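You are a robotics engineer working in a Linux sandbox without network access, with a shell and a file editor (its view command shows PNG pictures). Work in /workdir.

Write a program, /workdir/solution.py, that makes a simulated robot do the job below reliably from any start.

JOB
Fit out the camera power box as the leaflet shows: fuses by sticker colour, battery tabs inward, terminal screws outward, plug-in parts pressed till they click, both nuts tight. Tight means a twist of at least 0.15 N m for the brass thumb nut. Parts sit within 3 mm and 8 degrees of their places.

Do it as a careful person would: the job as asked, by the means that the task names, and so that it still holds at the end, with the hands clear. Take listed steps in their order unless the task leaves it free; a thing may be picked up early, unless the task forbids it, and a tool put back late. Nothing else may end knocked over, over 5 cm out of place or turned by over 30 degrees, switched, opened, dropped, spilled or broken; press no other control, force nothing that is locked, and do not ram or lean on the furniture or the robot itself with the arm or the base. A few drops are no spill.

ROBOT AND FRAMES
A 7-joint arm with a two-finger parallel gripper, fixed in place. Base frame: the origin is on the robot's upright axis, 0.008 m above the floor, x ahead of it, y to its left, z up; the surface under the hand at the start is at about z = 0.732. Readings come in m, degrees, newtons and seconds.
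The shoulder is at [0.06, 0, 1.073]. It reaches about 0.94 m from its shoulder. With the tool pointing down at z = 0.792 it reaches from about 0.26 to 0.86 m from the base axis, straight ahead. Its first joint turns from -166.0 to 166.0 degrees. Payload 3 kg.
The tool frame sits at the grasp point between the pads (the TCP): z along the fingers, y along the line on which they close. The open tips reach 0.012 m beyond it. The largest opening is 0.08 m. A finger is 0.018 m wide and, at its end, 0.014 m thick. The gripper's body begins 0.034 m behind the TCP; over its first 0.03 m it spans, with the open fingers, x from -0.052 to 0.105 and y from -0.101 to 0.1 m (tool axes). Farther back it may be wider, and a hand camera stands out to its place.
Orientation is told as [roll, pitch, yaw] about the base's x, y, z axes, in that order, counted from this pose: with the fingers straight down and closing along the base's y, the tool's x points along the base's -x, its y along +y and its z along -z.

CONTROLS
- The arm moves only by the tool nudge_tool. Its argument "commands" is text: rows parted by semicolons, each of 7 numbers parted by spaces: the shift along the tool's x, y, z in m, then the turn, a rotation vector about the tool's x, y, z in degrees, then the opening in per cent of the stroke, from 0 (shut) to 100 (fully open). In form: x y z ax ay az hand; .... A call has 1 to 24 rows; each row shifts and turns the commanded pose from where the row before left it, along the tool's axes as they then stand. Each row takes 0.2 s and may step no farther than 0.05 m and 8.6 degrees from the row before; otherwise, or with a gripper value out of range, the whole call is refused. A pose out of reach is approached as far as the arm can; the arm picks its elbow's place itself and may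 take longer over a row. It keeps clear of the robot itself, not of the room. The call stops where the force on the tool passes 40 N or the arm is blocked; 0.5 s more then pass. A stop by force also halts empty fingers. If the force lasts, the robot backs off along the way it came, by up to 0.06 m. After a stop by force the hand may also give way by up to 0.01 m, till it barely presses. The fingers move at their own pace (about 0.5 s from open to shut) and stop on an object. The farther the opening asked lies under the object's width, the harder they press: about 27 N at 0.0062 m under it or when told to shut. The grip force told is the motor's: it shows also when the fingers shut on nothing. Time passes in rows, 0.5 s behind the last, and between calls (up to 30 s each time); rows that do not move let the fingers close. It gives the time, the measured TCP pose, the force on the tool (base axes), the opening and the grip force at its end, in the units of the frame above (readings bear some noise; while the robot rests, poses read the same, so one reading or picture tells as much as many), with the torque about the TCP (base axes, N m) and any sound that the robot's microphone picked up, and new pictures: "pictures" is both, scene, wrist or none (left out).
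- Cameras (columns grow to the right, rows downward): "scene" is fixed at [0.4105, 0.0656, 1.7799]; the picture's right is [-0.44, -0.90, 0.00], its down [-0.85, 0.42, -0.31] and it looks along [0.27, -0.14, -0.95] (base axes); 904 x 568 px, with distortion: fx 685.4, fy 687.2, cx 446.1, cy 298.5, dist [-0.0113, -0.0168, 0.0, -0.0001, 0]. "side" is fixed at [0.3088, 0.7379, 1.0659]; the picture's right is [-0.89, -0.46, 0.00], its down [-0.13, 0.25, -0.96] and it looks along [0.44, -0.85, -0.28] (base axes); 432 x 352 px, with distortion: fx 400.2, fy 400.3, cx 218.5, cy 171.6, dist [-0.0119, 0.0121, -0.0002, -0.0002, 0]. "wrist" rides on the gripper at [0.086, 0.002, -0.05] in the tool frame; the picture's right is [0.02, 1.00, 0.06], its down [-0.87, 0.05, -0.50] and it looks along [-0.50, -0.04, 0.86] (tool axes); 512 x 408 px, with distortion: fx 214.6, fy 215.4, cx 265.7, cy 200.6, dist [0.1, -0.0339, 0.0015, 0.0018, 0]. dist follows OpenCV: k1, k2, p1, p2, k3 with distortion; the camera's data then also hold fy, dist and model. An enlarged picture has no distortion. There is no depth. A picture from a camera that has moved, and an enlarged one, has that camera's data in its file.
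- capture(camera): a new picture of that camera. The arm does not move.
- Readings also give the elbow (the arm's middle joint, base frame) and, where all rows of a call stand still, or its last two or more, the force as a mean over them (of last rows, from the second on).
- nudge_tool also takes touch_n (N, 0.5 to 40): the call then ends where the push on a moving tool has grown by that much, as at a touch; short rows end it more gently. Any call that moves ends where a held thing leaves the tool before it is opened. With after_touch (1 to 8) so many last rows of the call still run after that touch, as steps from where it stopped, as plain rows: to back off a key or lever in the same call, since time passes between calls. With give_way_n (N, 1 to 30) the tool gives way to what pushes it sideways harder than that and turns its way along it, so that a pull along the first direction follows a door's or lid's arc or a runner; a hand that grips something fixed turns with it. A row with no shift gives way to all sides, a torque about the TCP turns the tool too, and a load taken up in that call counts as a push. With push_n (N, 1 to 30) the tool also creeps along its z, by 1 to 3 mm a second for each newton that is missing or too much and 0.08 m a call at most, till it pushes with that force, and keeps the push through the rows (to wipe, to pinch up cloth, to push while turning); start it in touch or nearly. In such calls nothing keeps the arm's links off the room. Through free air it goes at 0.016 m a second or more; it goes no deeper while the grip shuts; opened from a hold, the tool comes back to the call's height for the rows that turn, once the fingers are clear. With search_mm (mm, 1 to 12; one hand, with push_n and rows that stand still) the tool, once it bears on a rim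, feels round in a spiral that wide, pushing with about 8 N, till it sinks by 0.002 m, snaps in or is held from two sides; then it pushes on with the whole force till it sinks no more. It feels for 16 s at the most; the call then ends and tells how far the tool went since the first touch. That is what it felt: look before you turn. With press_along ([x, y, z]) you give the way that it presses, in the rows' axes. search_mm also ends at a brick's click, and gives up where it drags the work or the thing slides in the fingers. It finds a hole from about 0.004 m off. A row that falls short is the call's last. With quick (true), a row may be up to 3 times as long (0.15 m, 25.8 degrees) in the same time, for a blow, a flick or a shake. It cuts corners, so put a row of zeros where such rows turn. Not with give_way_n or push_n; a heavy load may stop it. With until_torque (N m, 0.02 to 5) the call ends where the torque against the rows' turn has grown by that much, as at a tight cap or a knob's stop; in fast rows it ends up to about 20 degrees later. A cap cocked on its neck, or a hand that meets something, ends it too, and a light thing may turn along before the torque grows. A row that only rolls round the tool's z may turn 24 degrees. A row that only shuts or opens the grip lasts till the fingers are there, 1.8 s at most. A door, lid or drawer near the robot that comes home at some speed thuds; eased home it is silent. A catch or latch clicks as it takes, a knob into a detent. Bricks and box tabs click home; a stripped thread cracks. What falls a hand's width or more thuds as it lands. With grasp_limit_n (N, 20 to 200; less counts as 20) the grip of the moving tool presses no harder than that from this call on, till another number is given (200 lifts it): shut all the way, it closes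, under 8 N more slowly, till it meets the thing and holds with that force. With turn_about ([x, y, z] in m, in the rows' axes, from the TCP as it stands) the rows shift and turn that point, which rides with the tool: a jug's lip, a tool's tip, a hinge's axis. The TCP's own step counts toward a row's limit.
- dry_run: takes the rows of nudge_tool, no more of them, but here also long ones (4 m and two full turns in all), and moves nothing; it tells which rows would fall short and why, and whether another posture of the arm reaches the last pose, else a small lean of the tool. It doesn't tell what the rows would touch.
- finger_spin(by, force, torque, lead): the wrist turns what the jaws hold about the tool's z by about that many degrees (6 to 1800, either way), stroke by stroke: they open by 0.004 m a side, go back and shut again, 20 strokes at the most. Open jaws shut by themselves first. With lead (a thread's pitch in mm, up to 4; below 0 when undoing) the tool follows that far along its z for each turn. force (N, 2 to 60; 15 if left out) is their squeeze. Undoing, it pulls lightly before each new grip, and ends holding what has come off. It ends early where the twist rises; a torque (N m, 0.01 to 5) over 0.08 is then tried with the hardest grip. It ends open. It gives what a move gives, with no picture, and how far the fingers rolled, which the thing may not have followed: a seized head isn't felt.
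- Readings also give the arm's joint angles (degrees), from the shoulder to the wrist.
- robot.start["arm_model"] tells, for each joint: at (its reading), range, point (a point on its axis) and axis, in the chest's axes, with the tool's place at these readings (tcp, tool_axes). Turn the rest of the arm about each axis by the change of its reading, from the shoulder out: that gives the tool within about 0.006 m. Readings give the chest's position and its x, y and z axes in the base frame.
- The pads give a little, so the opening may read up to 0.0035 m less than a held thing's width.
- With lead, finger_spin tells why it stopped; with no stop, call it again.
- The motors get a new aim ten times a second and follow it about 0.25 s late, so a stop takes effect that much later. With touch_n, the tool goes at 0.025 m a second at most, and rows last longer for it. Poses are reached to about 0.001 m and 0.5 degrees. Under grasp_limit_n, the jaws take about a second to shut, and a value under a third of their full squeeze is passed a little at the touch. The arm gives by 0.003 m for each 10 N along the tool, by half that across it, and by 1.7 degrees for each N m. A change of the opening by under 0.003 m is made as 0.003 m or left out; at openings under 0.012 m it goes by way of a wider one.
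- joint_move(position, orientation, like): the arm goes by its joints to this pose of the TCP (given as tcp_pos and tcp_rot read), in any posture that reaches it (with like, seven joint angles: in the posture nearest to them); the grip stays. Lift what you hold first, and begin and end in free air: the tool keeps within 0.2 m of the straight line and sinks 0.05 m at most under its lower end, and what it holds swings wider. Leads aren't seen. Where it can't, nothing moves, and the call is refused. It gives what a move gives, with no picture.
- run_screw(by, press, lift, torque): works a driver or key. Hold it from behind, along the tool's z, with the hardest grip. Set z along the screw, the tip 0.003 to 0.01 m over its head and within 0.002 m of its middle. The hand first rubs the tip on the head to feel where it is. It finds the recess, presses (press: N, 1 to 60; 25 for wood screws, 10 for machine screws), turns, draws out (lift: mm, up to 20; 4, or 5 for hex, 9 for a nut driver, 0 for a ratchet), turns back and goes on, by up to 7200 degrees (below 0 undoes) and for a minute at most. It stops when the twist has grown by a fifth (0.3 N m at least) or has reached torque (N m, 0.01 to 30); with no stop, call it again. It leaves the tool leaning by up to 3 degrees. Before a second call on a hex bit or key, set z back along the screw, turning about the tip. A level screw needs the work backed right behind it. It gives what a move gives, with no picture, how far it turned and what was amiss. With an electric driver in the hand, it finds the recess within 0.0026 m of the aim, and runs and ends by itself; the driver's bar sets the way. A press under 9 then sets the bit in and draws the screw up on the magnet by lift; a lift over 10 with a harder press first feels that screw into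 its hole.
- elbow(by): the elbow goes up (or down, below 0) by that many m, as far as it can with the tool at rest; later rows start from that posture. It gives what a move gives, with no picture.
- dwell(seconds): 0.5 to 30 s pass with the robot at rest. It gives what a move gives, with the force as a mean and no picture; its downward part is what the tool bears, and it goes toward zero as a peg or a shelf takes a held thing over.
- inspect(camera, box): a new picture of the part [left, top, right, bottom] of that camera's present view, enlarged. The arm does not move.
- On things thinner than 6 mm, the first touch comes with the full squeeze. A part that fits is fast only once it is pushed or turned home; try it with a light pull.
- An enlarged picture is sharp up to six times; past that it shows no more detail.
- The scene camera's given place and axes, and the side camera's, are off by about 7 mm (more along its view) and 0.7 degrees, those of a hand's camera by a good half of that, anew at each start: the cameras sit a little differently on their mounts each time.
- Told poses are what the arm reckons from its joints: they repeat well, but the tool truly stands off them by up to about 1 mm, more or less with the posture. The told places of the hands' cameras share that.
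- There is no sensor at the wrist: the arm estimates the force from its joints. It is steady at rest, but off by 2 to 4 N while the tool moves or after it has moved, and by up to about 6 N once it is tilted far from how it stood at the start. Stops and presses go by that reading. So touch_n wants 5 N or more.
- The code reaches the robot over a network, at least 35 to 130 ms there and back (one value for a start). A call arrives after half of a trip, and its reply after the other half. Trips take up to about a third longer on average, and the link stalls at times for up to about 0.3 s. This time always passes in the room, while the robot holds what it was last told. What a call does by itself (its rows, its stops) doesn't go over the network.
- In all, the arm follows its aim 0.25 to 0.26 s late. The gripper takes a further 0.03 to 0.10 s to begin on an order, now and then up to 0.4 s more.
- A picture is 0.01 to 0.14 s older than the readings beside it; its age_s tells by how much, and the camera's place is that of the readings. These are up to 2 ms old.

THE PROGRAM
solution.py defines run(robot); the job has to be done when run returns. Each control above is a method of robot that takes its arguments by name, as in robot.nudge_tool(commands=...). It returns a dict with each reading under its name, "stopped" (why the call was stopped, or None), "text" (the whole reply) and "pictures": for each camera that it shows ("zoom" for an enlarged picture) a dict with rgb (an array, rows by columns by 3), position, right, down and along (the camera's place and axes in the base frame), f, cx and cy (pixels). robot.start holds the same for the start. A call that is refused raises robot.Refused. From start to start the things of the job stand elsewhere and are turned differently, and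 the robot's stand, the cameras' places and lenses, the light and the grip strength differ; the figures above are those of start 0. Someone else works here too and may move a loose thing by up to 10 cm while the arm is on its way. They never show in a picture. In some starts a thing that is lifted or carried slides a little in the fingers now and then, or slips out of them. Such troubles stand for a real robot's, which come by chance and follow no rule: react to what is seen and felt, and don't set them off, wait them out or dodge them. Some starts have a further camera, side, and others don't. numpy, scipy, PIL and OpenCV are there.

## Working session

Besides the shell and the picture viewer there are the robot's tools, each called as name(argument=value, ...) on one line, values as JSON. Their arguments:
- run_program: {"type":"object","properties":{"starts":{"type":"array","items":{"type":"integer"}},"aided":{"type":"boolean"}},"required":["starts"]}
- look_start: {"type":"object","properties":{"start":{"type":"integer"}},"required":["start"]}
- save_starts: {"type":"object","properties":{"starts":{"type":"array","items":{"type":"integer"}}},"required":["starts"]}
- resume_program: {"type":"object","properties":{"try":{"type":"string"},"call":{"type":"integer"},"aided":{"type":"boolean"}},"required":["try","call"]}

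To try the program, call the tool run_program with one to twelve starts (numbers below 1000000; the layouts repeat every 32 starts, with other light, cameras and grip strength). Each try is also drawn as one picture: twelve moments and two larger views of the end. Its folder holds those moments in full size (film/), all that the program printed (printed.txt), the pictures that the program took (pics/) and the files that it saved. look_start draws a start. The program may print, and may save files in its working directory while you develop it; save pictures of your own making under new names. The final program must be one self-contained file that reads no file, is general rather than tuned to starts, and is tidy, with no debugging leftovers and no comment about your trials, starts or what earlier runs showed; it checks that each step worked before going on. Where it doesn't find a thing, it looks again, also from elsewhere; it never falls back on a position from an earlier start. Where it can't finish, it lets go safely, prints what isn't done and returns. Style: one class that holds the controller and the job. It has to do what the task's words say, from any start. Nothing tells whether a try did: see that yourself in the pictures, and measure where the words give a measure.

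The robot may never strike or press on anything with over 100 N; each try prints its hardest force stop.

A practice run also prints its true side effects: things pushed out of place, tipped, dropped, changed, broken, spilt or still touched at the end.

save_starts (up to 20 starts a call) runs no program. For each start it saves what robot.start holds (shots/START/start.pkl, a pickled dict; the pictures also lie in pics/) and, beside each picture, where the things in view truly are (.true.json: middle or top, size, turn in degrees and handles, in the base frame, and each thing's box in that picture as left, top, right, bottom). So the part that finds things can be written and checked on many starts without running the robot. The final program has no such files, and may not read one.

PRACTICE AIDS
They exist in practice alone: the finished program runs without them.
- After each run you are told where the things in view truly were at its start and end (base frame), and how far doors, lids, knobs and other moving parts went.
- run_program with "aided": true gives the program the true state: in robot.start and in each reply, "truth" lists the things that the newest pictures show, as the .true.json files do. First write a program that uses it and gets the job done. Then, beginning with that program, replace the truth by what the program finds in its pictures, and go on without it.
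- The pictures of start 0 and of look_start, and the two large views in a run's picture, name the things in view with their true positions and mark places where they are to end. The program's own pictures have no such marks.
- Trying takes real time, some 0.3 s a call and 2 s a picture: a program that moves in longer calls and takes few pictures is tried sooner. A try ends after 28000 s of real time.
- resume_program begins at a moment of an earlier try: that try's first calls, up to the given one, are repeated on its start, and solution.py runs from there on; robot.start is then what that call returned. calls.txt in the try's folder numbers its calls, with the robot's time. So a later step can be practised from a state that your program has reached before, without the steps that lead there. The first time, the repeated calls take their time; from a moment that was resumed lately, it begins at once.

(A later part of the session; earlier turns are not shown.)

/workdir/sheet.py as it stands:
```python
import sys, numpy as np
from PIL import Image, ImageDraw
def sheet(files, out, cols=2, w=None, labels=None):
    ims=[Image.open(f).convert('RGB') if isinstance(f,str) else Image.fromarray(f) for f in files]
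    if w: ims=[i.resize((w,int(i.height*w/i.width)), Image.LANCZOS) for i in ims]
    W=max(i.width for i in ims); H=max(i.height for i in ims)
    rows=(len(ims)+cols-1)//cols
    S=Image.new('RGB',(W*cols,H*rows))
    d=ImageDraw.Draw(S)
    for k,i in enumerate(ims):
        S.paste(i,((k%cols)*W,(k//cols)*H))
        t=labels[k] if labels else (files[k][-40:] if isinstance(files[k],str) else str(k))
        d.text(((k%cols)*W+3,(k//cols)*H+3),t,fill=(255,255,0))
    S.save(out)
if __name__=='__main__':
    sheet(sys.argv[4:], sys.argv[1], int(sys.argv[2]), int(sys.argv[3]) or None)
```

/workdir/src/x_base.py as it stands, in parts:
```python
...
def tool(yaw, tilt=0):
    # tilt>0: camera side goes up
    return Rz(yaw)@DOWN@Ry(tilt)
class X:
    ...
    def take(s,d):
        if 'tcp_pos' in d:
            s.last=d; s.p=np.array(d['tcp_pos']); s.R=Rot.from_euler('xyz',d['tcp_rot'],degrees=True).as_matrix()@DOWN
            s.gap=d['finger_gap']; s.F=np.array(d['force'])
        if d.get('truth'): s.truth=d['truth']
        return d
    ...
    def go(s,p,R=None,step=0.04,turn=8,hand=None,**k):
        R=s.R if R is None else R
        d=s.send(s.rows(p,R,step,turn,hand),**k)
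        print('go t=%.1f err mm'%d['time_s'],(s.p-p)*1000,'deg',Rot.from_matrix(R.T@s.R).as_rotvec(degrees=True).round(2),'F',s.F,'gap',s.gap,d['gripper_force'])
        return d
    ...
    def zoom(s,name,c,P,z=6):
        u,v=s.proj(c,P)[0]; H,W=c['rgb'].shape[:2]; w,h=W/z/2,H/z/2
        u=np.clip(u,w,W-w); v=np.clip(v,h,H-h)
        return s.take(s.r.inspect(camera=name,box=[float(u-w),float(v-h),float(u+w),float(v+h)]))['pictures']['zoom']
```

View /workdir/v/a.png

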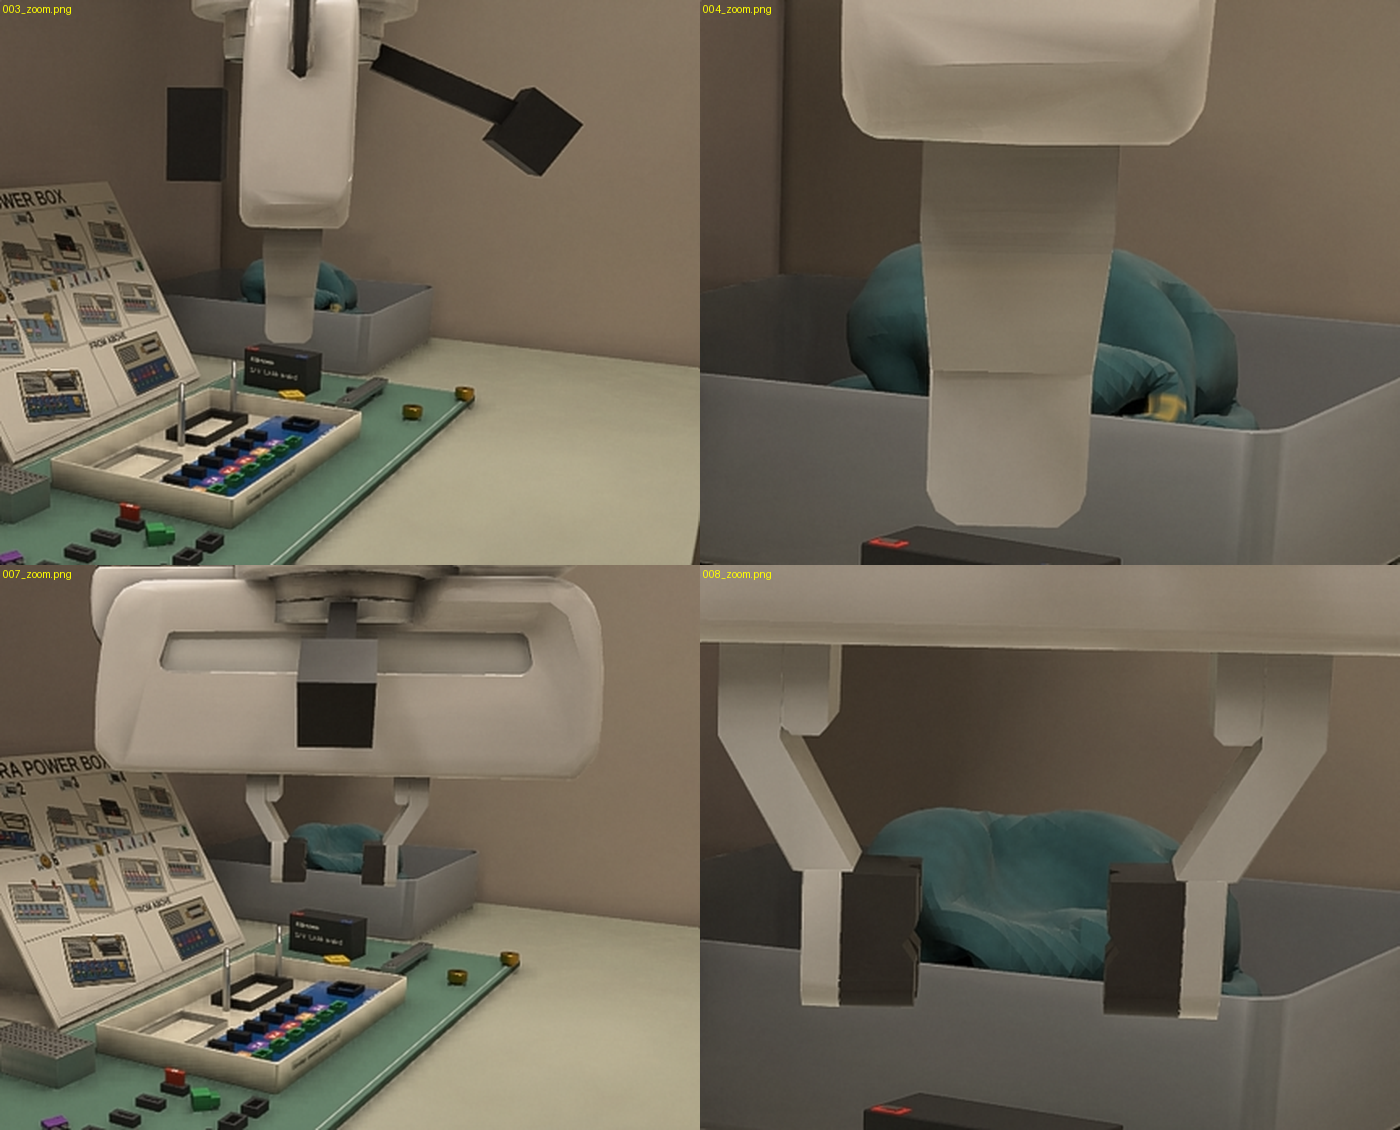

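View /workdir/v/b.png

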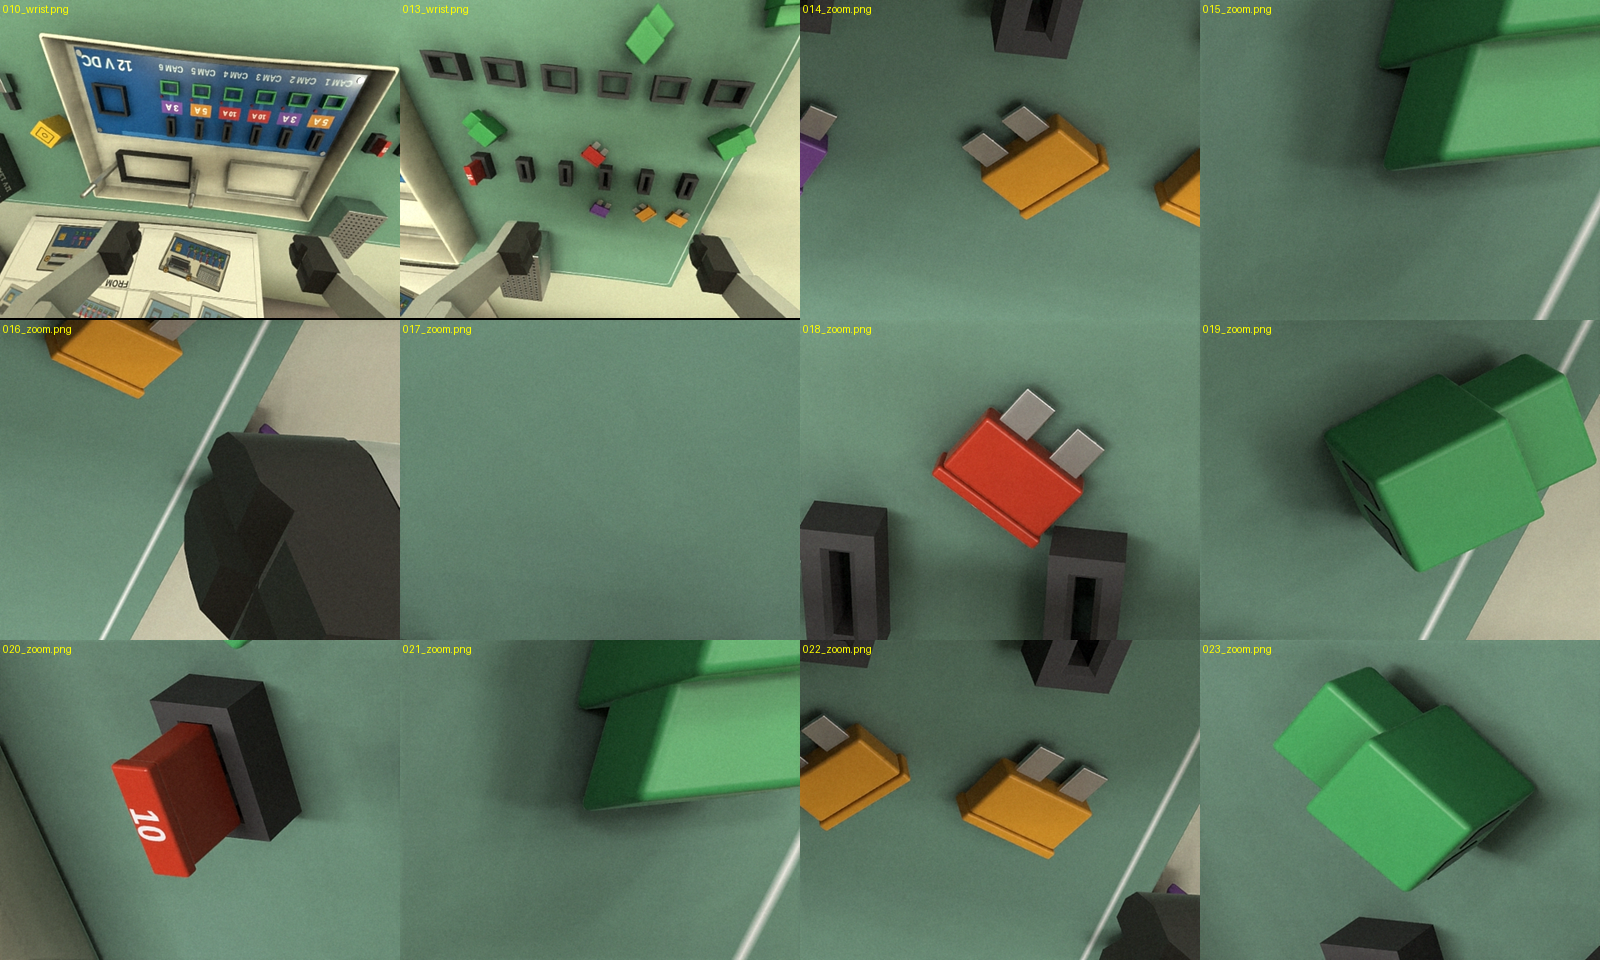

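```bash
cd /workdir; cat >> src/x_base.py <<'EOF'
_log=open('log.txt','w')
_print=print
def print(*a): _print(*a,file=_log,flush=True)
EOF
cat > src/e2.py <<'EOF'
def run(robot):
    x=X(robot)
    P=np.array([0.48,-0.1,0.80])
    x.go(P+[0,0,.05],tool(90),hand=0)
    for tilt in (0,20,35,45,55,65,-15,-25,-35,-45):
        x.go(P+[0,0,0.02],tool(90,tilt))
        x.go(P,tool(90,tilt))
        d=x.go(P-[0,0,0.07],step=0.003,touch_n=5)
        print('TILT',tilt,x.p,d['torque'],d['joint angles'])
        if tilt==0: print(d['text'])
        x.go(P+[0,0,0.02])
    _print('ok')
EOF
cat src/x_base.py src/e2.py > solution.py
```

```text
(no output)
```

run_program(starts=[0])

```text
start 0: the program ran to its end; ended at 76 s after 41 calls; force stops 0; side effects: none; picture: runs/004_start0/film.png
truly, at the start (base frame, m): stand-by battery middle [0.741, -0.416, 0.766], turned 170.0 degrees; battery strap middle [0.628, -0.403, 0.753], turned 87.0 degrees; orange fuse middle [0.733, 0.228, 0.744], turned -131.0 degrees; terminal block middle [0.54, 0.314, 0.739], turned 101.0 degrees; purple fuse middle [0.777, 0.293, 0.741], turned 87.0 degrees; terminal block middle [0.508, 0.103, 0.739], turned 22.0 degrees; red fuse middle [0.668, 0.18, 0.744], turned 140.0 degrees; terminal block middle [0.65, 0.279, 0.749], turned 37.0 degrees; red fuse middle [0.685, 0.082, 0.752], turned -94.0 degrees; terminal block middle [0.575, 0.277, 0.749], turned -84.0 degrees; orange fuse middle [0.737, 0.263, 0.744], turned 152.0 degrees; terminal block middle [0.648, 0.097, 0.749], turned 129.0 degrees; purple fuse middle [0.732, 0.185, 0.744], turned 154.0 degrees; terminal block middle [0.59, 0.212, 0.749], turned 50.0 degrees; relay middle [0.685, -0.301, 0.755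], turned 40.0 degrees; supply module middle [0.821, 0.095, 0.756], turned 173.0 degrees
truly, at the end (base frame, m): stand-by battery middle [0.741, -0.416, 0.766], turned 170.0 degrees; battery strap middle [0.628, -0.403, 0.753], turned 87.0 degrees; orange fuse middle [0.733, 0.228, 0.744], turned -131.0 degrees; terminal block middle [0.54, 0.314, 0.739], turned 101.0 degrees; purple fuse middle [0.777, 0.293, 0.741], turned 87.0 degrees; terminal block middle [0.508, 0.103, 0.739], turned 22.0 degrees; red fuse middle [0.668, 0.18, 0.744], turned 140.0 degrees; terminal block middle [0.65, 0.279, 0.749], turned 37.0 degrees; red fuse middle [0.685, 0.082, 0.752], turned -94.0 degrees; terminal block middle [0.575, 0.277, 0.749], turned -84.0 degrees; orange fuse middle [0.737, 0.263, 0.744], turned 152.0 degrees; terminal block middle [0.648, 0.097, 0.749], turned 129.0 degrees; purple fuse middle [0.732, 0.185, 0.744], turned 154.0 degrees; terminal block middle [0.59, 0.212, 0.749], turned 50.0 degrees; relay middle [0.685, -0.301, 0.755], turned 40.0 degrees; supply module middle [0.821, 0.095, 0.756], turned 173.0 degrees
ok
```

```bash
cd /workdir; d=$(ls -d runs/* | tail -1); ls $d; grep -B2 -A0 TILT $d/log.txt | cut -c1-220; grep -A16 'TILT 0' $d/log.txt
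```

```text
calls.txt
film
film.png
log.txt
pics
printed.txt
solution.py
STOP stopped in row 21: the force on the tool changed by as much as was asked; the commanded pose now lies on the row's line, as far along as the tool got
go t=9.5 err mm [ 0.2  0.2 14. ] deg [0. 0. 0.] F [ 0.2 -2.7  2.8] gap 0.0 20.6
TILT 0 [ 0.4802 -0.0998  0.744 ] [0.32, -0.11, 0.1] [-1.0, 26.5, -7.7, 145.6, 23.1, 9.1, -120.8]
--
STOP stopped in row 21: the force on the tool changed by as much as was asked; the commanded pose now lies on the row's line, as far along as the tool got
go t=17.3 err mm [ 0.9  0.3 16.4] deg [ 0.03  0.   -0.09] F [-0.3  0.8  1.5] gap 0.0 20.5
TILT 20 [ 0.4809 -0.0997  0.7464] [0.06, -0.21, -0.01] [28.8, 32.1, -35.5, 146.9, -19.7, 5.9, -72.9]
--
STOP stopped in row 20: the force on the tool changed by as much as was asked; the commanded pose now lies on the row's line, as far along as the tool got
go t=24.6 err mm [ 0.   0.5 16.9] deg [-0.04 -0.   -0.08] F [-2.6  0.   8.9] gap 0.0 20.2
TILT 35 [ 0.48   -0.0995  0.7469] [0.38, -0.25, -0.17] [47.3, 40.9, -48.0, 145.0, -33.1, 10.7, -51.0]
--
STOP stopped in row 20: the force on the tool changed by as much as was asked; the commanded pose now lies on the row's line, as far along as the tool got
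go t=31.9 err mm [ 0.1  1.4 16.6] deg [ 0.07 -0.1  -0.07] F [ 0.4 -2.9  3.4] gap 0.0 20.4
TILT 45 [ 0.4801 -0.0986  0.7466] [0.36, -0.27, -0.15] [54.8, 46.5, -50.4, 142.9, -35.6, 17.1, -43.0]
--
STOP stopped in row 20: the force on the tool changed by as much as was asked; the commanded pose now lies on the row's line, as far along as the tool got
go t=39.1 err mm [-0.9 -1.2 18.5] deg [-0.1 -0.2 -0. ] F [-1.9 -2.5  1.6] gap 0.0 20.0
TILT 55 [ 0.4791 -0.1012  0.7485] [0.16, -0.41, -0.05] [60.3, 52.0, -51.3, 140.8, -37.3, 23.8, -37.1]
--
STOP stopped in row 16: the force on the tool changed by as much as was asked; the commanded pose now lies on the row's line, as far along as the tool got
go t=45.6 err mm [-0.6  0.5 29.7] deg [ 0.1 -0.3 -0. ] F [-0.8 -2.8  2.8] gap 0.0 20.7
TILT 65 [ 0.4794 -0.0995  0.7597] [0.29, -0.51, -0.15] [64.6, 55.5, -51.1, 138.4, -37.2, 33.2, -34.0]
--
STOP stopped in row 21: the force on the tool changed by as much as was asked; the commanded pose now lies on the row's line, as far along as the tool got
go t=54.8 err mm [ 0.2 -0.2 15.9] deg [0.03 0.1  0.1 ] F [ 0.  -0.5  4. ] gap 0.0 20.3
TILT -15 [ 0.4802 -0.1002  0.7459] [0.15, -0.15, 0.29] [-12.3, 26.1, -0.5, 141.2, 43.6, 21.4, -144.7]
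--
STOP stopped in row 21: the force on the tool changed by as much as was asked; the commanded pose now lies on the row's line, as far along as the tool got
go t=62.1 err mm [-0.3  0.  16.5] deg [-0.1  0.1 -0. ] F [-0.6 -1.5  3.8] gap 0.0 20.4
TILT -25 [ 0.4797 -0.1     0.7465] [0.11, -0.32, 0.18] [-16.8, 27.1, -0.3, 137.8, 48.9, 32.7, -152.7]
--
STOP stopped in row 20: the force on the tool changed by as much as was asked; the commanded pose now lies on the row's line, as far along as the tool got
go t=69.4 err mm [-0.5 -0.1 17. ] deg [0. 0. 0.] F [ 2.5 -1.3  5.1] gap 0.0 20.1
TILT -35 [ 0.4795 -0.1001  0.747 ] [-0.05, 0.07, 0.35] [-21.2, 29.5, -0.4, 134.0, 50.7, 44.0, -157.2]
--
STOP stopped in row 14: the force on the tool changed by as much as was asked; the commanded pose now lies on the row's line, as far along as the tool got
go t=75.4 err mm [ 0.5 -1.1 34.2] deg [-0.03  0.3   0.07] F [0.  0.5 3.9] gap 0.0 20.4
TILT -45 [ 0.4805 -0.1011  0.7642] [-0.2, -0.26, 0.17] [-25.3, 30.0, -0.6, 131.0, 50.9, 55.4, -159.3]
TILT 0 [ 0.4802 -0.0998  0.744 ] [0.32, -0.11, 0.1] [-1.0, 26.5, -7.7, 145.6, 23.1, 9.1, -120.8]
time_s: 9.5
tcp_pos: [0.4802, -0.0998, 0.744]
tcp_rot: [0.2, -0.2, 90.0]
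force: [0.2, -2.7, 2.8]
torque: [0.32, -0.11, 0.1]
finger_gap: 0.0
gripper_force: 20.6
joint angles: [-1.0, 26.5, -7.7, 145.6, 23.1, 9.1, -120.8]
elbow: [0.274, -0.015, 1.3192]
joints allow a turn about the tool's z of: [270.0, -150.0]
chest position: [-0.0, -0.0, 1.073]
chest axes: [[1.0, 0.0, 0.0], [0.0, 1.0, 0.0], [0.0, 0.0, 1.0]]
stopped in row 21: the force on the tool changed by as much as was asked; the commanded pose now lies on the row's line, as far along as the tool got
go t=10.6 err mm [-0.3  0.4 -0.4] deg [-0.   0.  -0.1] F [ 0.  -0.1  2.3] gap 0.0 20.4
go t=11.8 err mm [ 0.6 -0.3  0.1] deg [-0.    0.3   0.28] F [-0.1 -1.   2.3] gap 0.0 20.9
go t=12.5 err mm [-1.1 -0.3 -0.8] deg [-0.3   0.   -0.28] F [-1.4 -0.4  1.6] gap 0.0 20.8
```

```bash
cd /workdir; cat > src/e3.py <<'EOF'
def run(robot):
    x=X(robot); c0=robot.start['pictures']['wrist']; T=list(x.truth)
    cp=x.R.T@(c0['position']-x.p); cR=x.R.T@np.array([c0['right'],c0['down'],c0['along']]).T
    shots=[]
    def cur():
        c=dict(c0); c['position']=x.p+x.R@cp; c['right'],c['down'],c['along']=(x.R@cR).T; return c
    def shot(tag,P,z):
        c=x.zoom('wrist',cur(),P,z); shots.append(dict(tag=tag,pic=c,p=x.p,R=x.R,q=x.last['joint angles'],gap=x.gap))
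    def aim(P,dist,yaw,tilt=0,ang=25):
        R=tool(yaw,tilt); d=R@np.array([-np.sin(np.radians(ang)),0,np.cos(np.radians(ang))])
        x.go(np.array(P)-d*dist-R@cp,R); x.take(robot.dwell(seconds=0.5))
    B=np.array([0.66,-0.11,0.747])
    for yaw,tilt,dist in ((0,0,0.22),(0,20,0.24),(0,-20,0.2),(-70,0,0.24),(80,0,0.24),(170,0,0.24),(0,0,0.32)):
        aim(B,dist,yaw,tilt); shot('box',B+[0.03,0,0],1.3)
    for yaw,tilt in ((0,-15),(70,0),(-60,0)):
        for name,P,z in (('sockL',[0.665,-0.02,0.75],3.5),('sockR',[0.66,-0.11,0.75],3.5),('relaysock',[0.655,-0.21,0.75],3.5),('batsock',[0.74,-0.19,0.77],2.2),('supsock',[0.75,-0.045,0.75],2.8),('hold',[0.65,0.10,0.745],3),('hold2',[0.66,0.225,0.745],3),
                       ('strap',[0.628,-0.403,0.753],2.2),('battery',[0.741,-0.416,0.78],2.5),('relay',[0.685,-0.301,0.755],6),('nut',[0.56,-0.365,0.75],5),('supply',[0.821,0.095,0.76],2.8)):
            if name in('battery','supply','batsock','supsock'): aim(P,0.19,yaw*0.6+(-30 if name=='battery' else 0),tilt-5,40 if yaw else 35)
            else: aim(P,0.18,yaw,tilt)
            shot(name,P,z)
    aim([0.89,-0.12,0.86],0.22,0,-30,35)
    shot('leaf',[0.89,-0.12,0.83],1.3)
    pickle.dump(shots,open('shots.pkl','wb'))
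    _print('ok')
EOF
cat src/x_base.py src/e3.py > solution.py
```

```text
(no output)
```

run_program(starts=[0], aided=true)

```text
start 0: the program ran to its end; ended at 144 s after 132 calls; force stops 0; side effects: none; picture: runs/005_start0/film.png
truly, at the start (base frame, m): stand-by battery middle [0.741, -0.416, 0.766], turned 170.0 degrees; battery strap middle [0.628, -0.403, 0.753], turned 87.0 degrees; orange fuse middle [0.733, 0.228, 0.744], turned -131.0 degrees; terminal block middle [0.54, 0.314, 0.739], turned 101.0 degrees; purple fuse middle [0.777, 0.293, 0.741], turned 87.0 degrees; terminal block middle [0.508, 0.103, 0.739], turned 22.0 degrees; red fuse middle [0.668, 0.18, 0.744], turned 140.0 degrees; terminal block middle [0.65, 0.279, 0.749], turned 37.0 degrees; red fuse middle [0.685, 0.082, 0.752], turned -94.0 degrees; terminal block middle [0.575, 0.277, 0.749], turned -84.0 degrees; orange fuse middle [0.737, 0.263, 0.744], turned 152.0 degrees; terminal block middle [0.648, 0.097, 0.749], turned 129.0 degrees; purple fuse middle [0.732, 0.185, 0.744], turned 154.0 degrees; terminal block middle [0.59, 0.212, 0.749], turned 50.0 degrees; relay middle [0.685, -0.301, 0.755], turned 40.0 degrees; supply module middle [0.821, 0.095, 0.756], turned 173.0 degrees
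truly, at the end (base frame, m): stand-by battery middle [0.741, -0.416, 0.766], turned 170.0 degrees; battery strap middle [0.628, -0.403, 0.753], turned 87.0 degrees; orange fuse middle [0.733, 0.228, 0.744], turned -131.0 degrees; terminal block middle [0.54, 0.314, 0.739], turned 101.0 degrees; purple fuse middle [0.777, 0.293, 0.741], turned 87.0 degrees; terminal block middle [0.508, 0.103, 0.739], turned 22.0 degrees; red fuse middle [0.668, 0.18, 0.744], turned 140.0 degrees; terminal block middle [0.65, 0.279, 0.749], turned 37.0 degrees; red fuse middle [0.685, 0.082, 0.752], turned -94.0 degrees; terminal block middle [0.575, 0.277, 0.749], turned -84.0 degrees; orange fuse middle [0.737, 0.263, 0.744], turned 152.0 degrees; terminal block middle [0.648, 0.097, 0.749], turned 129.0 degrees; purple fuse middle [0.732, 0.185, 0.744], turned 154.0 degrees; terminal block middle [0.59, 0.212, 0.749], turned 50.0 degrees; relay middle [0.685, -0.301, 0.755], turned 40.0 degrees; supply module middle [0.821, 0.095, 0.756], turned 173.0 degrees
ok
```

```bash
cd /workdir; d=$(ls -d runs/* | tail -1); ls $d; grep -c go $d/log.txt; grep -A1 STOP $d/log.txt | cut -c1-200; python3 - <<EOF
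import pickle
from sheet import sheet
S=pickle.load(open('$d/shots.pkl','rb'))
sheet([s['pic']['rgb'] for s in S[7:19]],'v/a.png',4,None,[str(i+7)+s['tag'] for i,s in enumerate(S[7:19])])
EOF
```

```text
calls.txt
film
film.png
log.txt
pics
printed.txt
shots.pkl
solution.py
44
```

View /workdir/v/a.png

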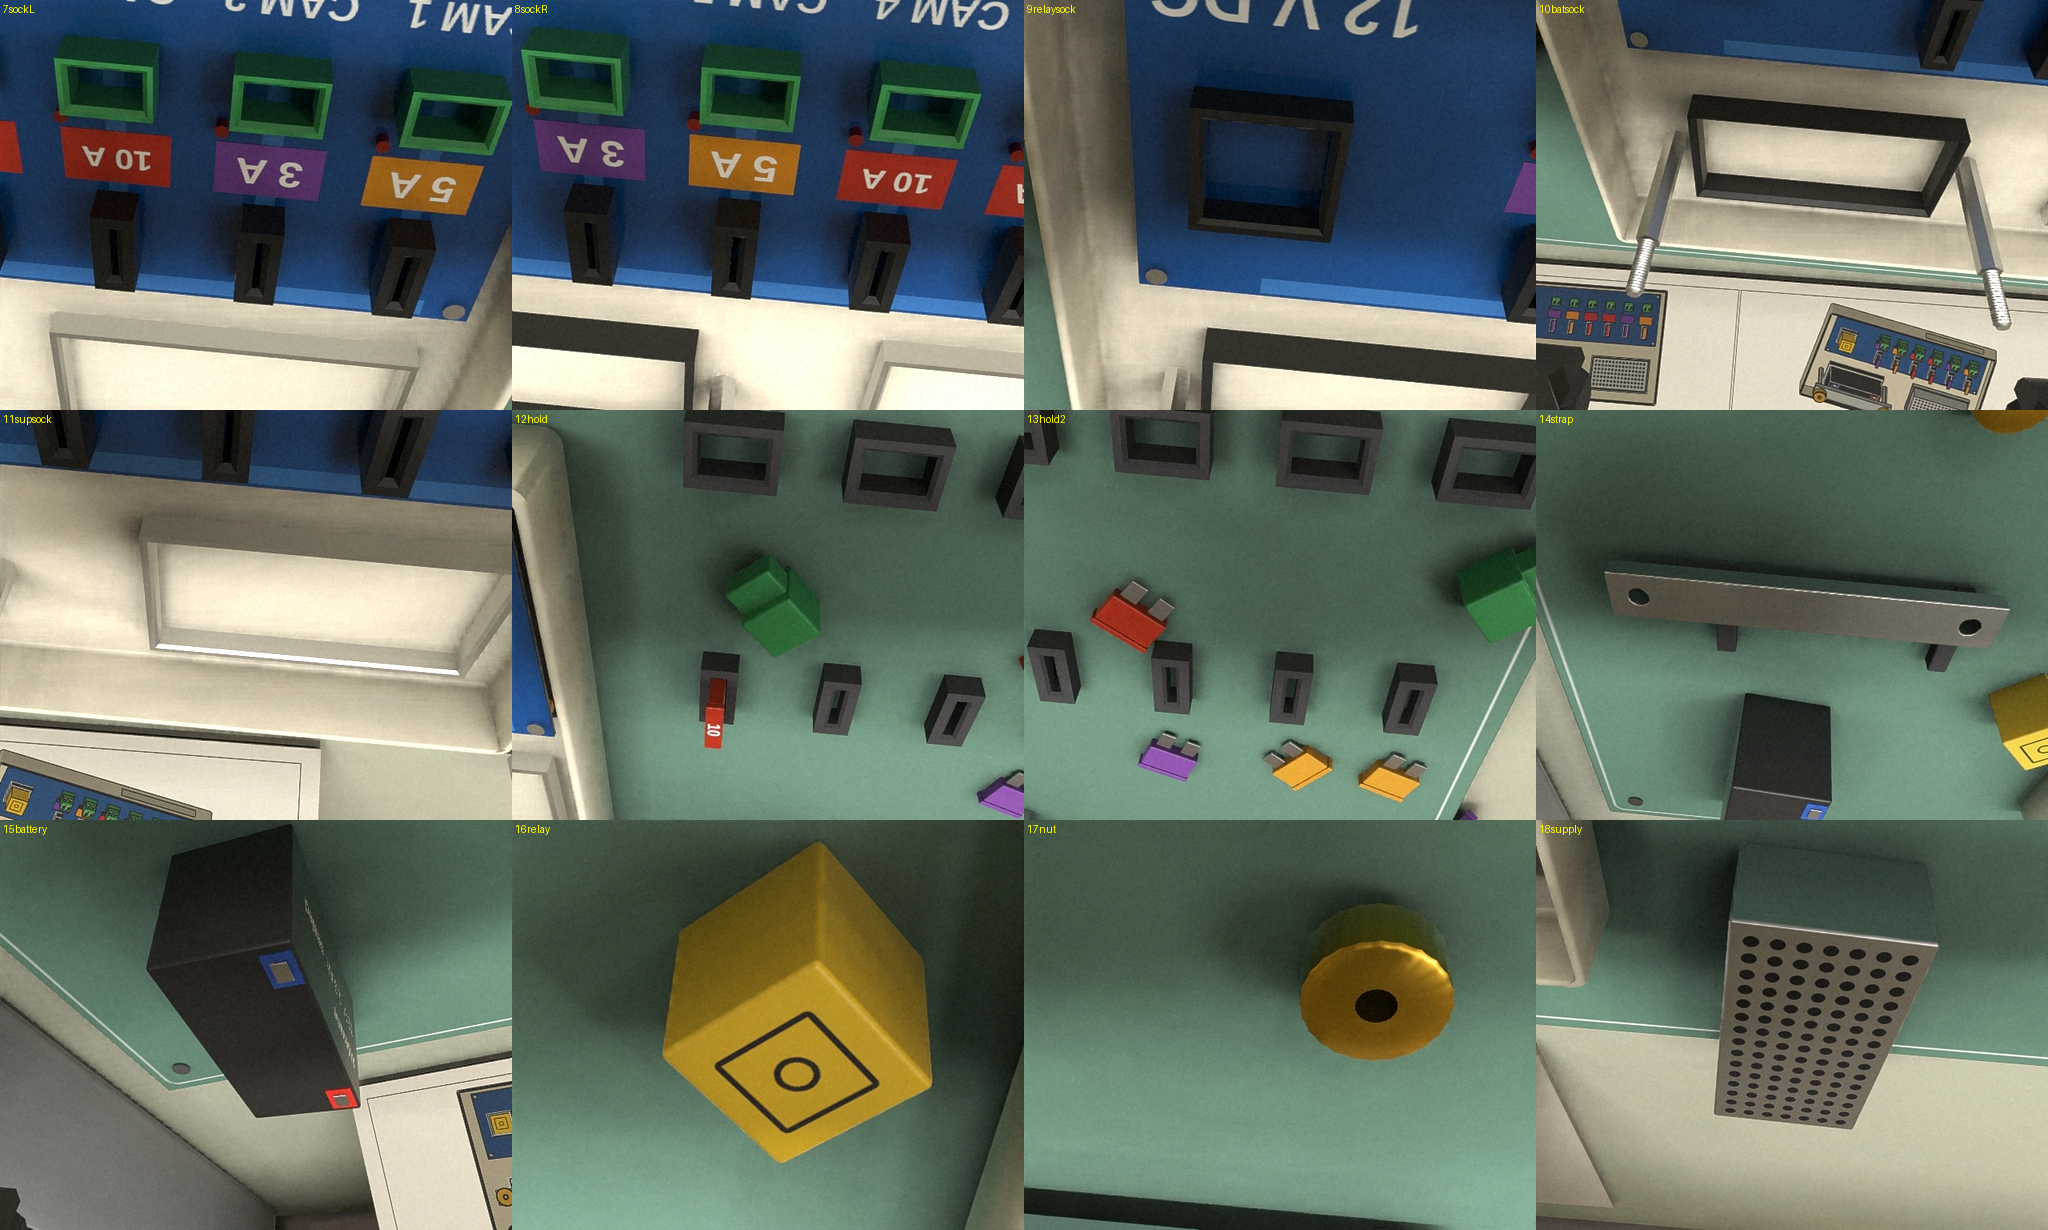

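```bash
cd /workdir; cp runs/005_start0/shots.pkl geo0.pkl; cat > geo.py <<'EOF'
import numpy as np, cv2, pickle
from scipy.spatial.transform import Rotation as Rot
from scipy.optimize import least_squares
from scipy.ndimage import map_coordinates
from sheet import sheet
np.set_printoptions(precision=3, suppress=True, linewidth=200)
def rv(v): return Rot.from_rotvec(np.radians(v)).as_matrix()
def Rz(a): return rv([0,0,a])
class V:
    def __init__(s,sh):
        c=sh['pic']; s.rgb=c['rgb']; s.tag=sh['tag']; s.sh=sh
        s.R0=np.array([c['right'],c['down'],c['along']]).T; s.t0=np.array(c['position'])*1000
        s.f=c['f']; s.c=np.array([c['cx'],c['cy']]); s.set(np.zeros(6))
        s.img=cv2.GaussianBlur(np.log(s.rgb.astype(np.float32)+25),(0,0),0.8)
    def set(s,h): s.t=s.t0+s.R0@h[:3]; s.R=s.R0@rv(h[3:6])
    def proj(s,P):
        q=(np.asarray(P)-s.t)@s.R; return q[...,:2]/q[...,2:]*s.f+s.c
    def hit(s,uv,z):
        uv=np.atleast_2d(uv); d=np.c_[(uv-s.c)/s.f,np.ones(len(uv))]@s.R.T
        return s.t+d*((z-s.t[2])/d[:,2:])
    def ortho(s,o,R,xr,yr,z,res=0.25):
        X,Y=np.meshgrid(np.arange(*xr,res),np.arange(yr[1],yr[0],-res))
        uv=s.proj(np.stack([X,Y,0*X+z],-1)@R.T+o).astype(np.float32)
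        im=cv2.remap(s.rgb,uv[...,0],uv[...,1],cv2.INTER_LINEAR)
        for g in range(-500,500,20):
            u=int((g-xr[0])/res); v=int((yr[1]-g)/res)
            cv2.line(im,(u,0),(u,8),(255,255,0)); cv2.putText(im,str(g),(u+2,20),0,0.35,(255,255,0))
            cv2.line(im,(0,v),(8,v),(255,255,0)); cv2.putText(im,str(g),(10,v+4),0,0.35,(255,255,0))
        return im
def samples(segs,n=8):
    segs=np.asarray(segs,float); t=np.linspace(0.12,0.88,n)[None,:,None]
    P=segs[:,None,0]*(1-t)+segs[:,None,1]*t; T=np.repeat((segs[:,1]-segs[:,0])[:,None],n,1)
    return P.reshape(-1,3),(T/np.linalg.norm(T,axis=-1,keepdims=True)).reshape(-1,3)
def match(v,P,T,L):
    u=v.proj(P); t=v.proj(P+T*0.1)-u; t/=np.linalg.norm(t,axis=1,keepdims=True); n=t[:,::-1]*[1,-1]
    o=np.arange(-L-1,L+1.01,0.5); img=cv2.GaussianBlur(v.rgb.astype(np.float32),(0,0),0.7)
    pr=0
    for k in (-2,-1,0,1,2):
        q=(u[:,None]+o[None,:,None]*n[:,None]+k*t[:,None]).astype(np.float32)
        pr=pr+cv2.remap(img,q[...,0],q[...,1],cv2.INTER_LINEAR)/5
    g=np.linalg.norm(pr[:,2:]-pr[:,:-2],axis=2); o=o[1:-1]
    k=np.clip(g.argmax(1),1,len(o)-2); i=np.arange(len(k)); a,b,c=g[i,k-1],g[i,k],g[i,k+1]
    off=o[k]+0.5*np.clip(0.5*(a-c)/(a-2*b+c-1e-9),-1,1)
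    H,W=v.rgb.shape[:2]; m=L+4
    ok=(u[:,0]>m)&(u[:,0]<W-m)&(u[:,1]>m)&(u[:,1]<H-m)&(b>=a)&(b>=c)&(b>3)
    return ok,u+n*off[:,None],n
def rect(cx,cy,w,h,z):
    c=[[cx-w/2,cy-h/2,z],[cx+w/2,cy-h/2,z],[cx+w/2,cy+h/2,z],[cx-w/2,cy+h/2,z]]
    return [[c[i],c[(i+1)%4]] for i in range(4)]
def circ(cx,cy,r,z,n=8):
    a=np.arange(n+1)*2*np.pi/n; r=r/(1-(1-np.cos(np.pi/n))*0.8); c=np.c_[cx+r*np.cos(a),cy+r*np.sin(a),0*a+z]
    return [[c[i],c[i+1]] for i in range(n)]
def draw(v,segs,k=2,gam=1):
    im=cv2.resize((255*(v.rgb/255.)**gam).astype(np.uint8),None,fx=k,fy=k,interpolation=cv2.INTER_CUBIC)
    for a,b in ((v.proj(np.array(segs))+0.5)*k-0.5)*16:
        if np.abs([a,b]).max()<1e6: cv2.line(im,tuple(a.astype(int)),tuple(b.astype(int)),(255,0,255),1,cv2.LINE_AA,4)
    return im
EOF
python3 - <<'EOF'
from geo import *
Vs=[V(s) for s in pickle.load(open('geo0.pkl','rb'))]
o=np.array([655,-110,746.]); R=Rz(-94)
sheet([Vs[i].ortho(o,R,(-160,160),(-60,140),0,0.25) for i in (1,)],'v/a.png',1)
EOF
```

```text
(no output)
```

View /workdir/v/a.png

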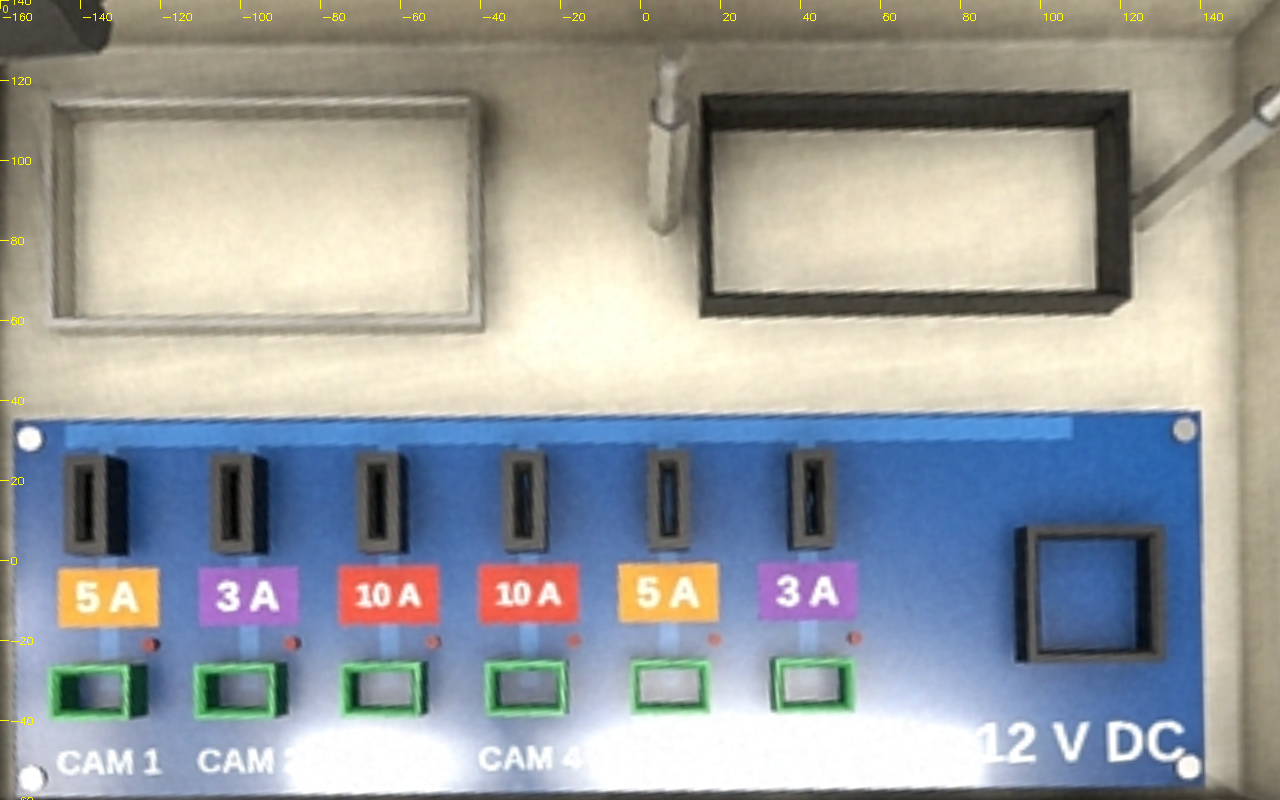

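```bash
cd /workdir; cat > g1.py <<'EOF'
from geo import *
Vs=[V(s) for s in pickle.load(open('geo0.pkl','rb'))]
o=np.array([655,-110,746.])+Rz(-94)@[-45.5,-8.6,0]; yaw=-93.5
def fitm(Vs,model,p,free,Ls=(6,3,2),n=8,show=True):
    def build(p):
        return np.array(model(p),float)@Rz(p['yaw']).T+[p['x'],p['y'],p['z']]
    def seth(p):
        for v in Vs: v.set(np.array([p['h%d'%i] for i in range(6)]))
    for L in Ls:
        seth(p); P,T=samples(build(p),n); M=[match(v,P,T,L) for v in Vs]
        def res(x,split=False):
            q=dict(p); q.update(zip(free,x)); seth(q); P,_=samples(build(q),n)
            r=[((v.proj(P[ok])-u[ok])*nn[ok]).sum(1) for v,(ok,u,nn) in zip(Vs,M)]
            return r if split else np.concatenate(r)
        s=least_squares(res,[p[k] for k in free],loss='cauchy',f_scale=max(0.4,L/6))
        p.update(zip(free,s.x))
    if show: print({k:round(float(p[k]),2) for k in free}); print('med',np.array([np.median(abs(r)) for r in res(s.x,True)]))
    return p,build(p)
if __name__=='__main__':
    p=dict(x=o[0],y=o[1],z=o[2],yaw=yaw,pitch=35,w=25,h=14.5,bx=37,by=-1.5,bw=296,bh=94,dw=289,dh=85,dr=3,dz=0.5,**{'h%d'%i:0 for i in range(6)})
    def model(p):
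        s=[]
        for i in range(6): s+=rect((i-2.5)*p['pitch'],0,p['w'],p['h'],0)
        s+=rect(p['bx'],p['by'],p['bw'],p['bh'],0)
        return s
    B=[v for v in Vs if v.tag=='box']
    H=['h%d'%i for i in range(6)]
    p,S=fitm(B,model,p,['x','y','z','yaw']+H[:3],(8,6,4))
    p,S=fitm(B,model,p,['x','y','z','yaw','pitch','w','h','bx','by','bw','bh']+H,(4,3,2))
    B=[v for v in Vs if v.tag in('box','sockL','sockR')]
    p,S=fitm(B,model,p,['x','y','z','yaw','pitch','w','h','bx','by','bw','bh']+H,(6,4,3))
    pickle.dump(p,open('p0.pkl','wb'))
    for v in B:
        q,_=fitm([v],model,dict(p),['x','y','z','yaw'],(4,2),show=False); print(v.tag,np.array([q[k]-p[k] for k in ('x','y','z','yaw')]))
EOF
python3 g1.py
```

```text
{'x': 648.12, 'y': -62.06, 'z': 754.33, 'yaw': -93.52, 'h0': 1.55, 'h1': 0.12, 'h2': -8.98}
med [0.188 0.143 0.172 0.808 1.628 2.463 1.291]
{'x': 649.2, 'y': -63.36, 'z': 753.99, 'yaw': -93.92, 'pitch': 33.11, 'w': 23.67, 'h': 13.87, 'bx': 35.57, 'by': -2.63, 'bw': 281.81, 'bh': 89.74, 'h0': 4.64, 'h1': -1.32, 'h2': 2.48, 'h3': -0.15, 'h4': -0.42, 'h5': 0.35}
med [0.107 0.221 0.139 0.642 0.284 0.637 0.095]
{'x': 649.08, 'y': -63.84, 'z': 754.23, 'yaw': -93.52, 'pitch': 32.78, 'w': 23.3, 'h': 13.51, 'bx': 35.36, 'by': -3.99, 'bw': 279.45, 'bh': 91.09, 'h0': 3.49, 'h1': -0.56, 'h2': 4.0, 'h3': 0.03, 'h4': -0.15, 'h5': 0.05}
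med [0.281 0.339 0.317 0.764 0.374 1.546 0.277 0.287 0.184 1.445 0.731 0.377 0.253]
box [-0.245 -0.239  0.758 -0.029]
box [-0.083 -0.321  2.312 -0.03 ]
box [ 0.244 -0.201 -0.297 -0.   ]
box [-0.261  0.044  0.44  -0.738]
box [ 0.277 -0.418  0.497  0.021]
box [-1.473  0.284 -0.331  0.424]
box [-0.656  0.121  0.834 -0.025]
sockL [ 0.227 -0.004 -0.384 -0.057]
sockR [ 0.305  0.094 -0.374  0.027]
sockL [-0.194 -0.034  0.796  0.056]
sockR [ 0.409  2.245 -3.151  0.063]
sockL [0.042 0.037 0.169 0.015]
sockR [-0.072  0.2    0.355  0.03 ]
```

```bash
cd /workdir; cat > g2.py <<'EOF'
from g1 import *
p=pickle.load(open('p0.pkl','rb'))
B=[v for v in Vs if v.tag in('box','sockL','sockR')]
H=['h%d'%i for i in range(6)]
def cen(p): return np.array([[(i-2.5)*p['pitch'],0,0] for i in range(6)])@Rz(p['yaw']).T+[p['x'],p['y'],p['z']]
obs=[]
for v in B:
    v.set(np.array([p[k] for k in H]))
    f=v.rgb.astype(float); m=((f[...,0]-f[...,1])/(f.sum(2)+30)>0.04)&((f.max(2)-f.min(2))/(f.max(2)+10)>0.35)
    cs,_=cv2.findContours(m.astype(np.uint8),cv2.RETR_EXTERNAL,cv2.CHAIN_APPROX_NONE); o=[]
    for c in cs:
        if len(c)<30: continue
        w=v.hit(c[:,0].astype(float),p['z'])[:,:2]; h=cv2.convexHull(w.astype(np.float32)); M=cv2.moments(h)
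        if not 270<M['m00']<345 or c.min()==0 or c[:,0,0].max()==511: continue
        q=np.array([M['m10']/M['m00'],M['m01']/M['m00'],p['z']]); d=np.linalg.norm(cen(p)-q,axis=1)
        if d.min()<10: o.append((d.argmin(),v.proj(q)))
    obs.append(o)
print([len(o) for o in obs])
free=['x','y','z','yaw','pitch']+H
def res(x):
    q=dict(p); q.update(zip(free,x)); r=[]
    for v,o in zip(B,obs):
        v.set(np.array([q[k] for k in H])); r+=[(v.proj(cen(q)[i])-u)/v.f*200 for i,u in o]
    return np.concatenate(r)
s=least_squares(res,[p[k] for k in free],loss='soft_l1',f_scale=0.3); p.update(zip(free,s.x)); print(s.x,np.std(s.fun))
k=p['pitch']/35; p.update(w=25*k,h=14.5*k,bx=37.5*k,by=-2.5,bw=297*k,bh=94*k)
def model(p):
    s=[]
    for i in range(6): s+=rect((i-2.5)*p['pitch'],0,p['w'],p['h'],0)
    s+=rect(p['bx'],p['by'],p['bw'],p['bh'],0)
    return s
p,S=fitm(B,model,p,['x','y','z','yaw','pitch','w','h','bx','by','bw','bh']+H,(3,2,2))
pickle.dump(p,open('p1.pkl','wb'))
for v in B:
    q,_=fitm([v],model,dict(p),['x','y','z','yaw'],(3,2),show=False); print(v.tag,np.array([q[k]-p[k] for k in ('x','y','z','yaw')]))
EOF
python3 g2.py
```

```text
[6, 6, 1, 5, 1, 0, 5, 3, 3, 2, 2, 3, 3]
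[653.08  -70.554 754.87  -93.493  32.806  -3.046   1.434   6.076  -0.314  -0.197   0.082] 0.12595662818254916
{'x': 653.1, 'y': -70.57, 'z': 754.95, 'yaw': -93.49, 'pitch': 32.84, 'w': 23.36, 'h': 13.66, 'bx': 35.57, 'by': -2.49, 'bw': 279.29, 'bh': 88.61, 'h0': -2.85, 'h1': 1.52, 'h2': 5.8, 'h3': -0.3, 'h4': -0.26, 'h5': 0.02}
med [0.185 0.214 0.233 0.137 0.164 0.164 0.136 0.252 1.142 0.169 0.167 0.539 0.078]
box [-0.169 -0.1   -0.005 -0.047]
box [-0.119 -0.217  0.025 -0.021]
box [ 0.046 -0.006  0.247 -0.032]
box [-0.148  0.087  0.11   0.029]
box [ 0.032  0.119  0.082 -0.022]
box [ 0.008 -0.074 -0.148 -0.034]
box [-0.113  0.053  0.263 -0.073]
sockL [-0.055  0.043 -0.126 -0.061]
sockR [ 0.064  0.321 -0.147  0.023]
sockL [-0.003  0.008  0.024 -0.001]
sockR [ 0.103  0.047 -0.119 -0.016]
sockL [ 0.044 -0.205  0.148  0.038]
sockR [-0.05   0.005  0.044  0.039]
```

```bash
cd /workdir; cat > g3.py <<'EOF'
from g1 import *
p=pickle.load(open('p1.pkl','rb')); H=['h%d'%i for i in range(6)]
for v in Vs: v.set(np.array([p[k] for k in H]))
O=np.array([p['x'],p['y'],p['z']]); RB=Rz(p['yaw'])
def tag(*t): return [v for v in Vs if v.tag in t]
def tri(obs):
    A=0;b=0
    for v,uv in obs:
        d=v.R@np.r_[(np.array(uv)-v.c)/v.f,1]; d/=np.linalg.norm(d); M=np.eye(3)-np.outer(d,d); A=A+M; b=b+M@v.t
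    return RB.T@(np.linalg.solve(A,b)-O)
if __name__=='__main__':
    ims=[]
    for t in('batsock','supsock'):
        for v in tag(t):
            im=v.rgb.copy()
            for g in range(0,512,50):
                for h in range(0,408,50): cv2.circle(im,(g,h),1,(255,0,0))
            ims.append(im)
    sheet(ims+[v.rgb for v in tag('nut')[1:]+tag('leaf')],'v/a.png',3)
EOF
python3 g3.py
```

```text
(no output)
```

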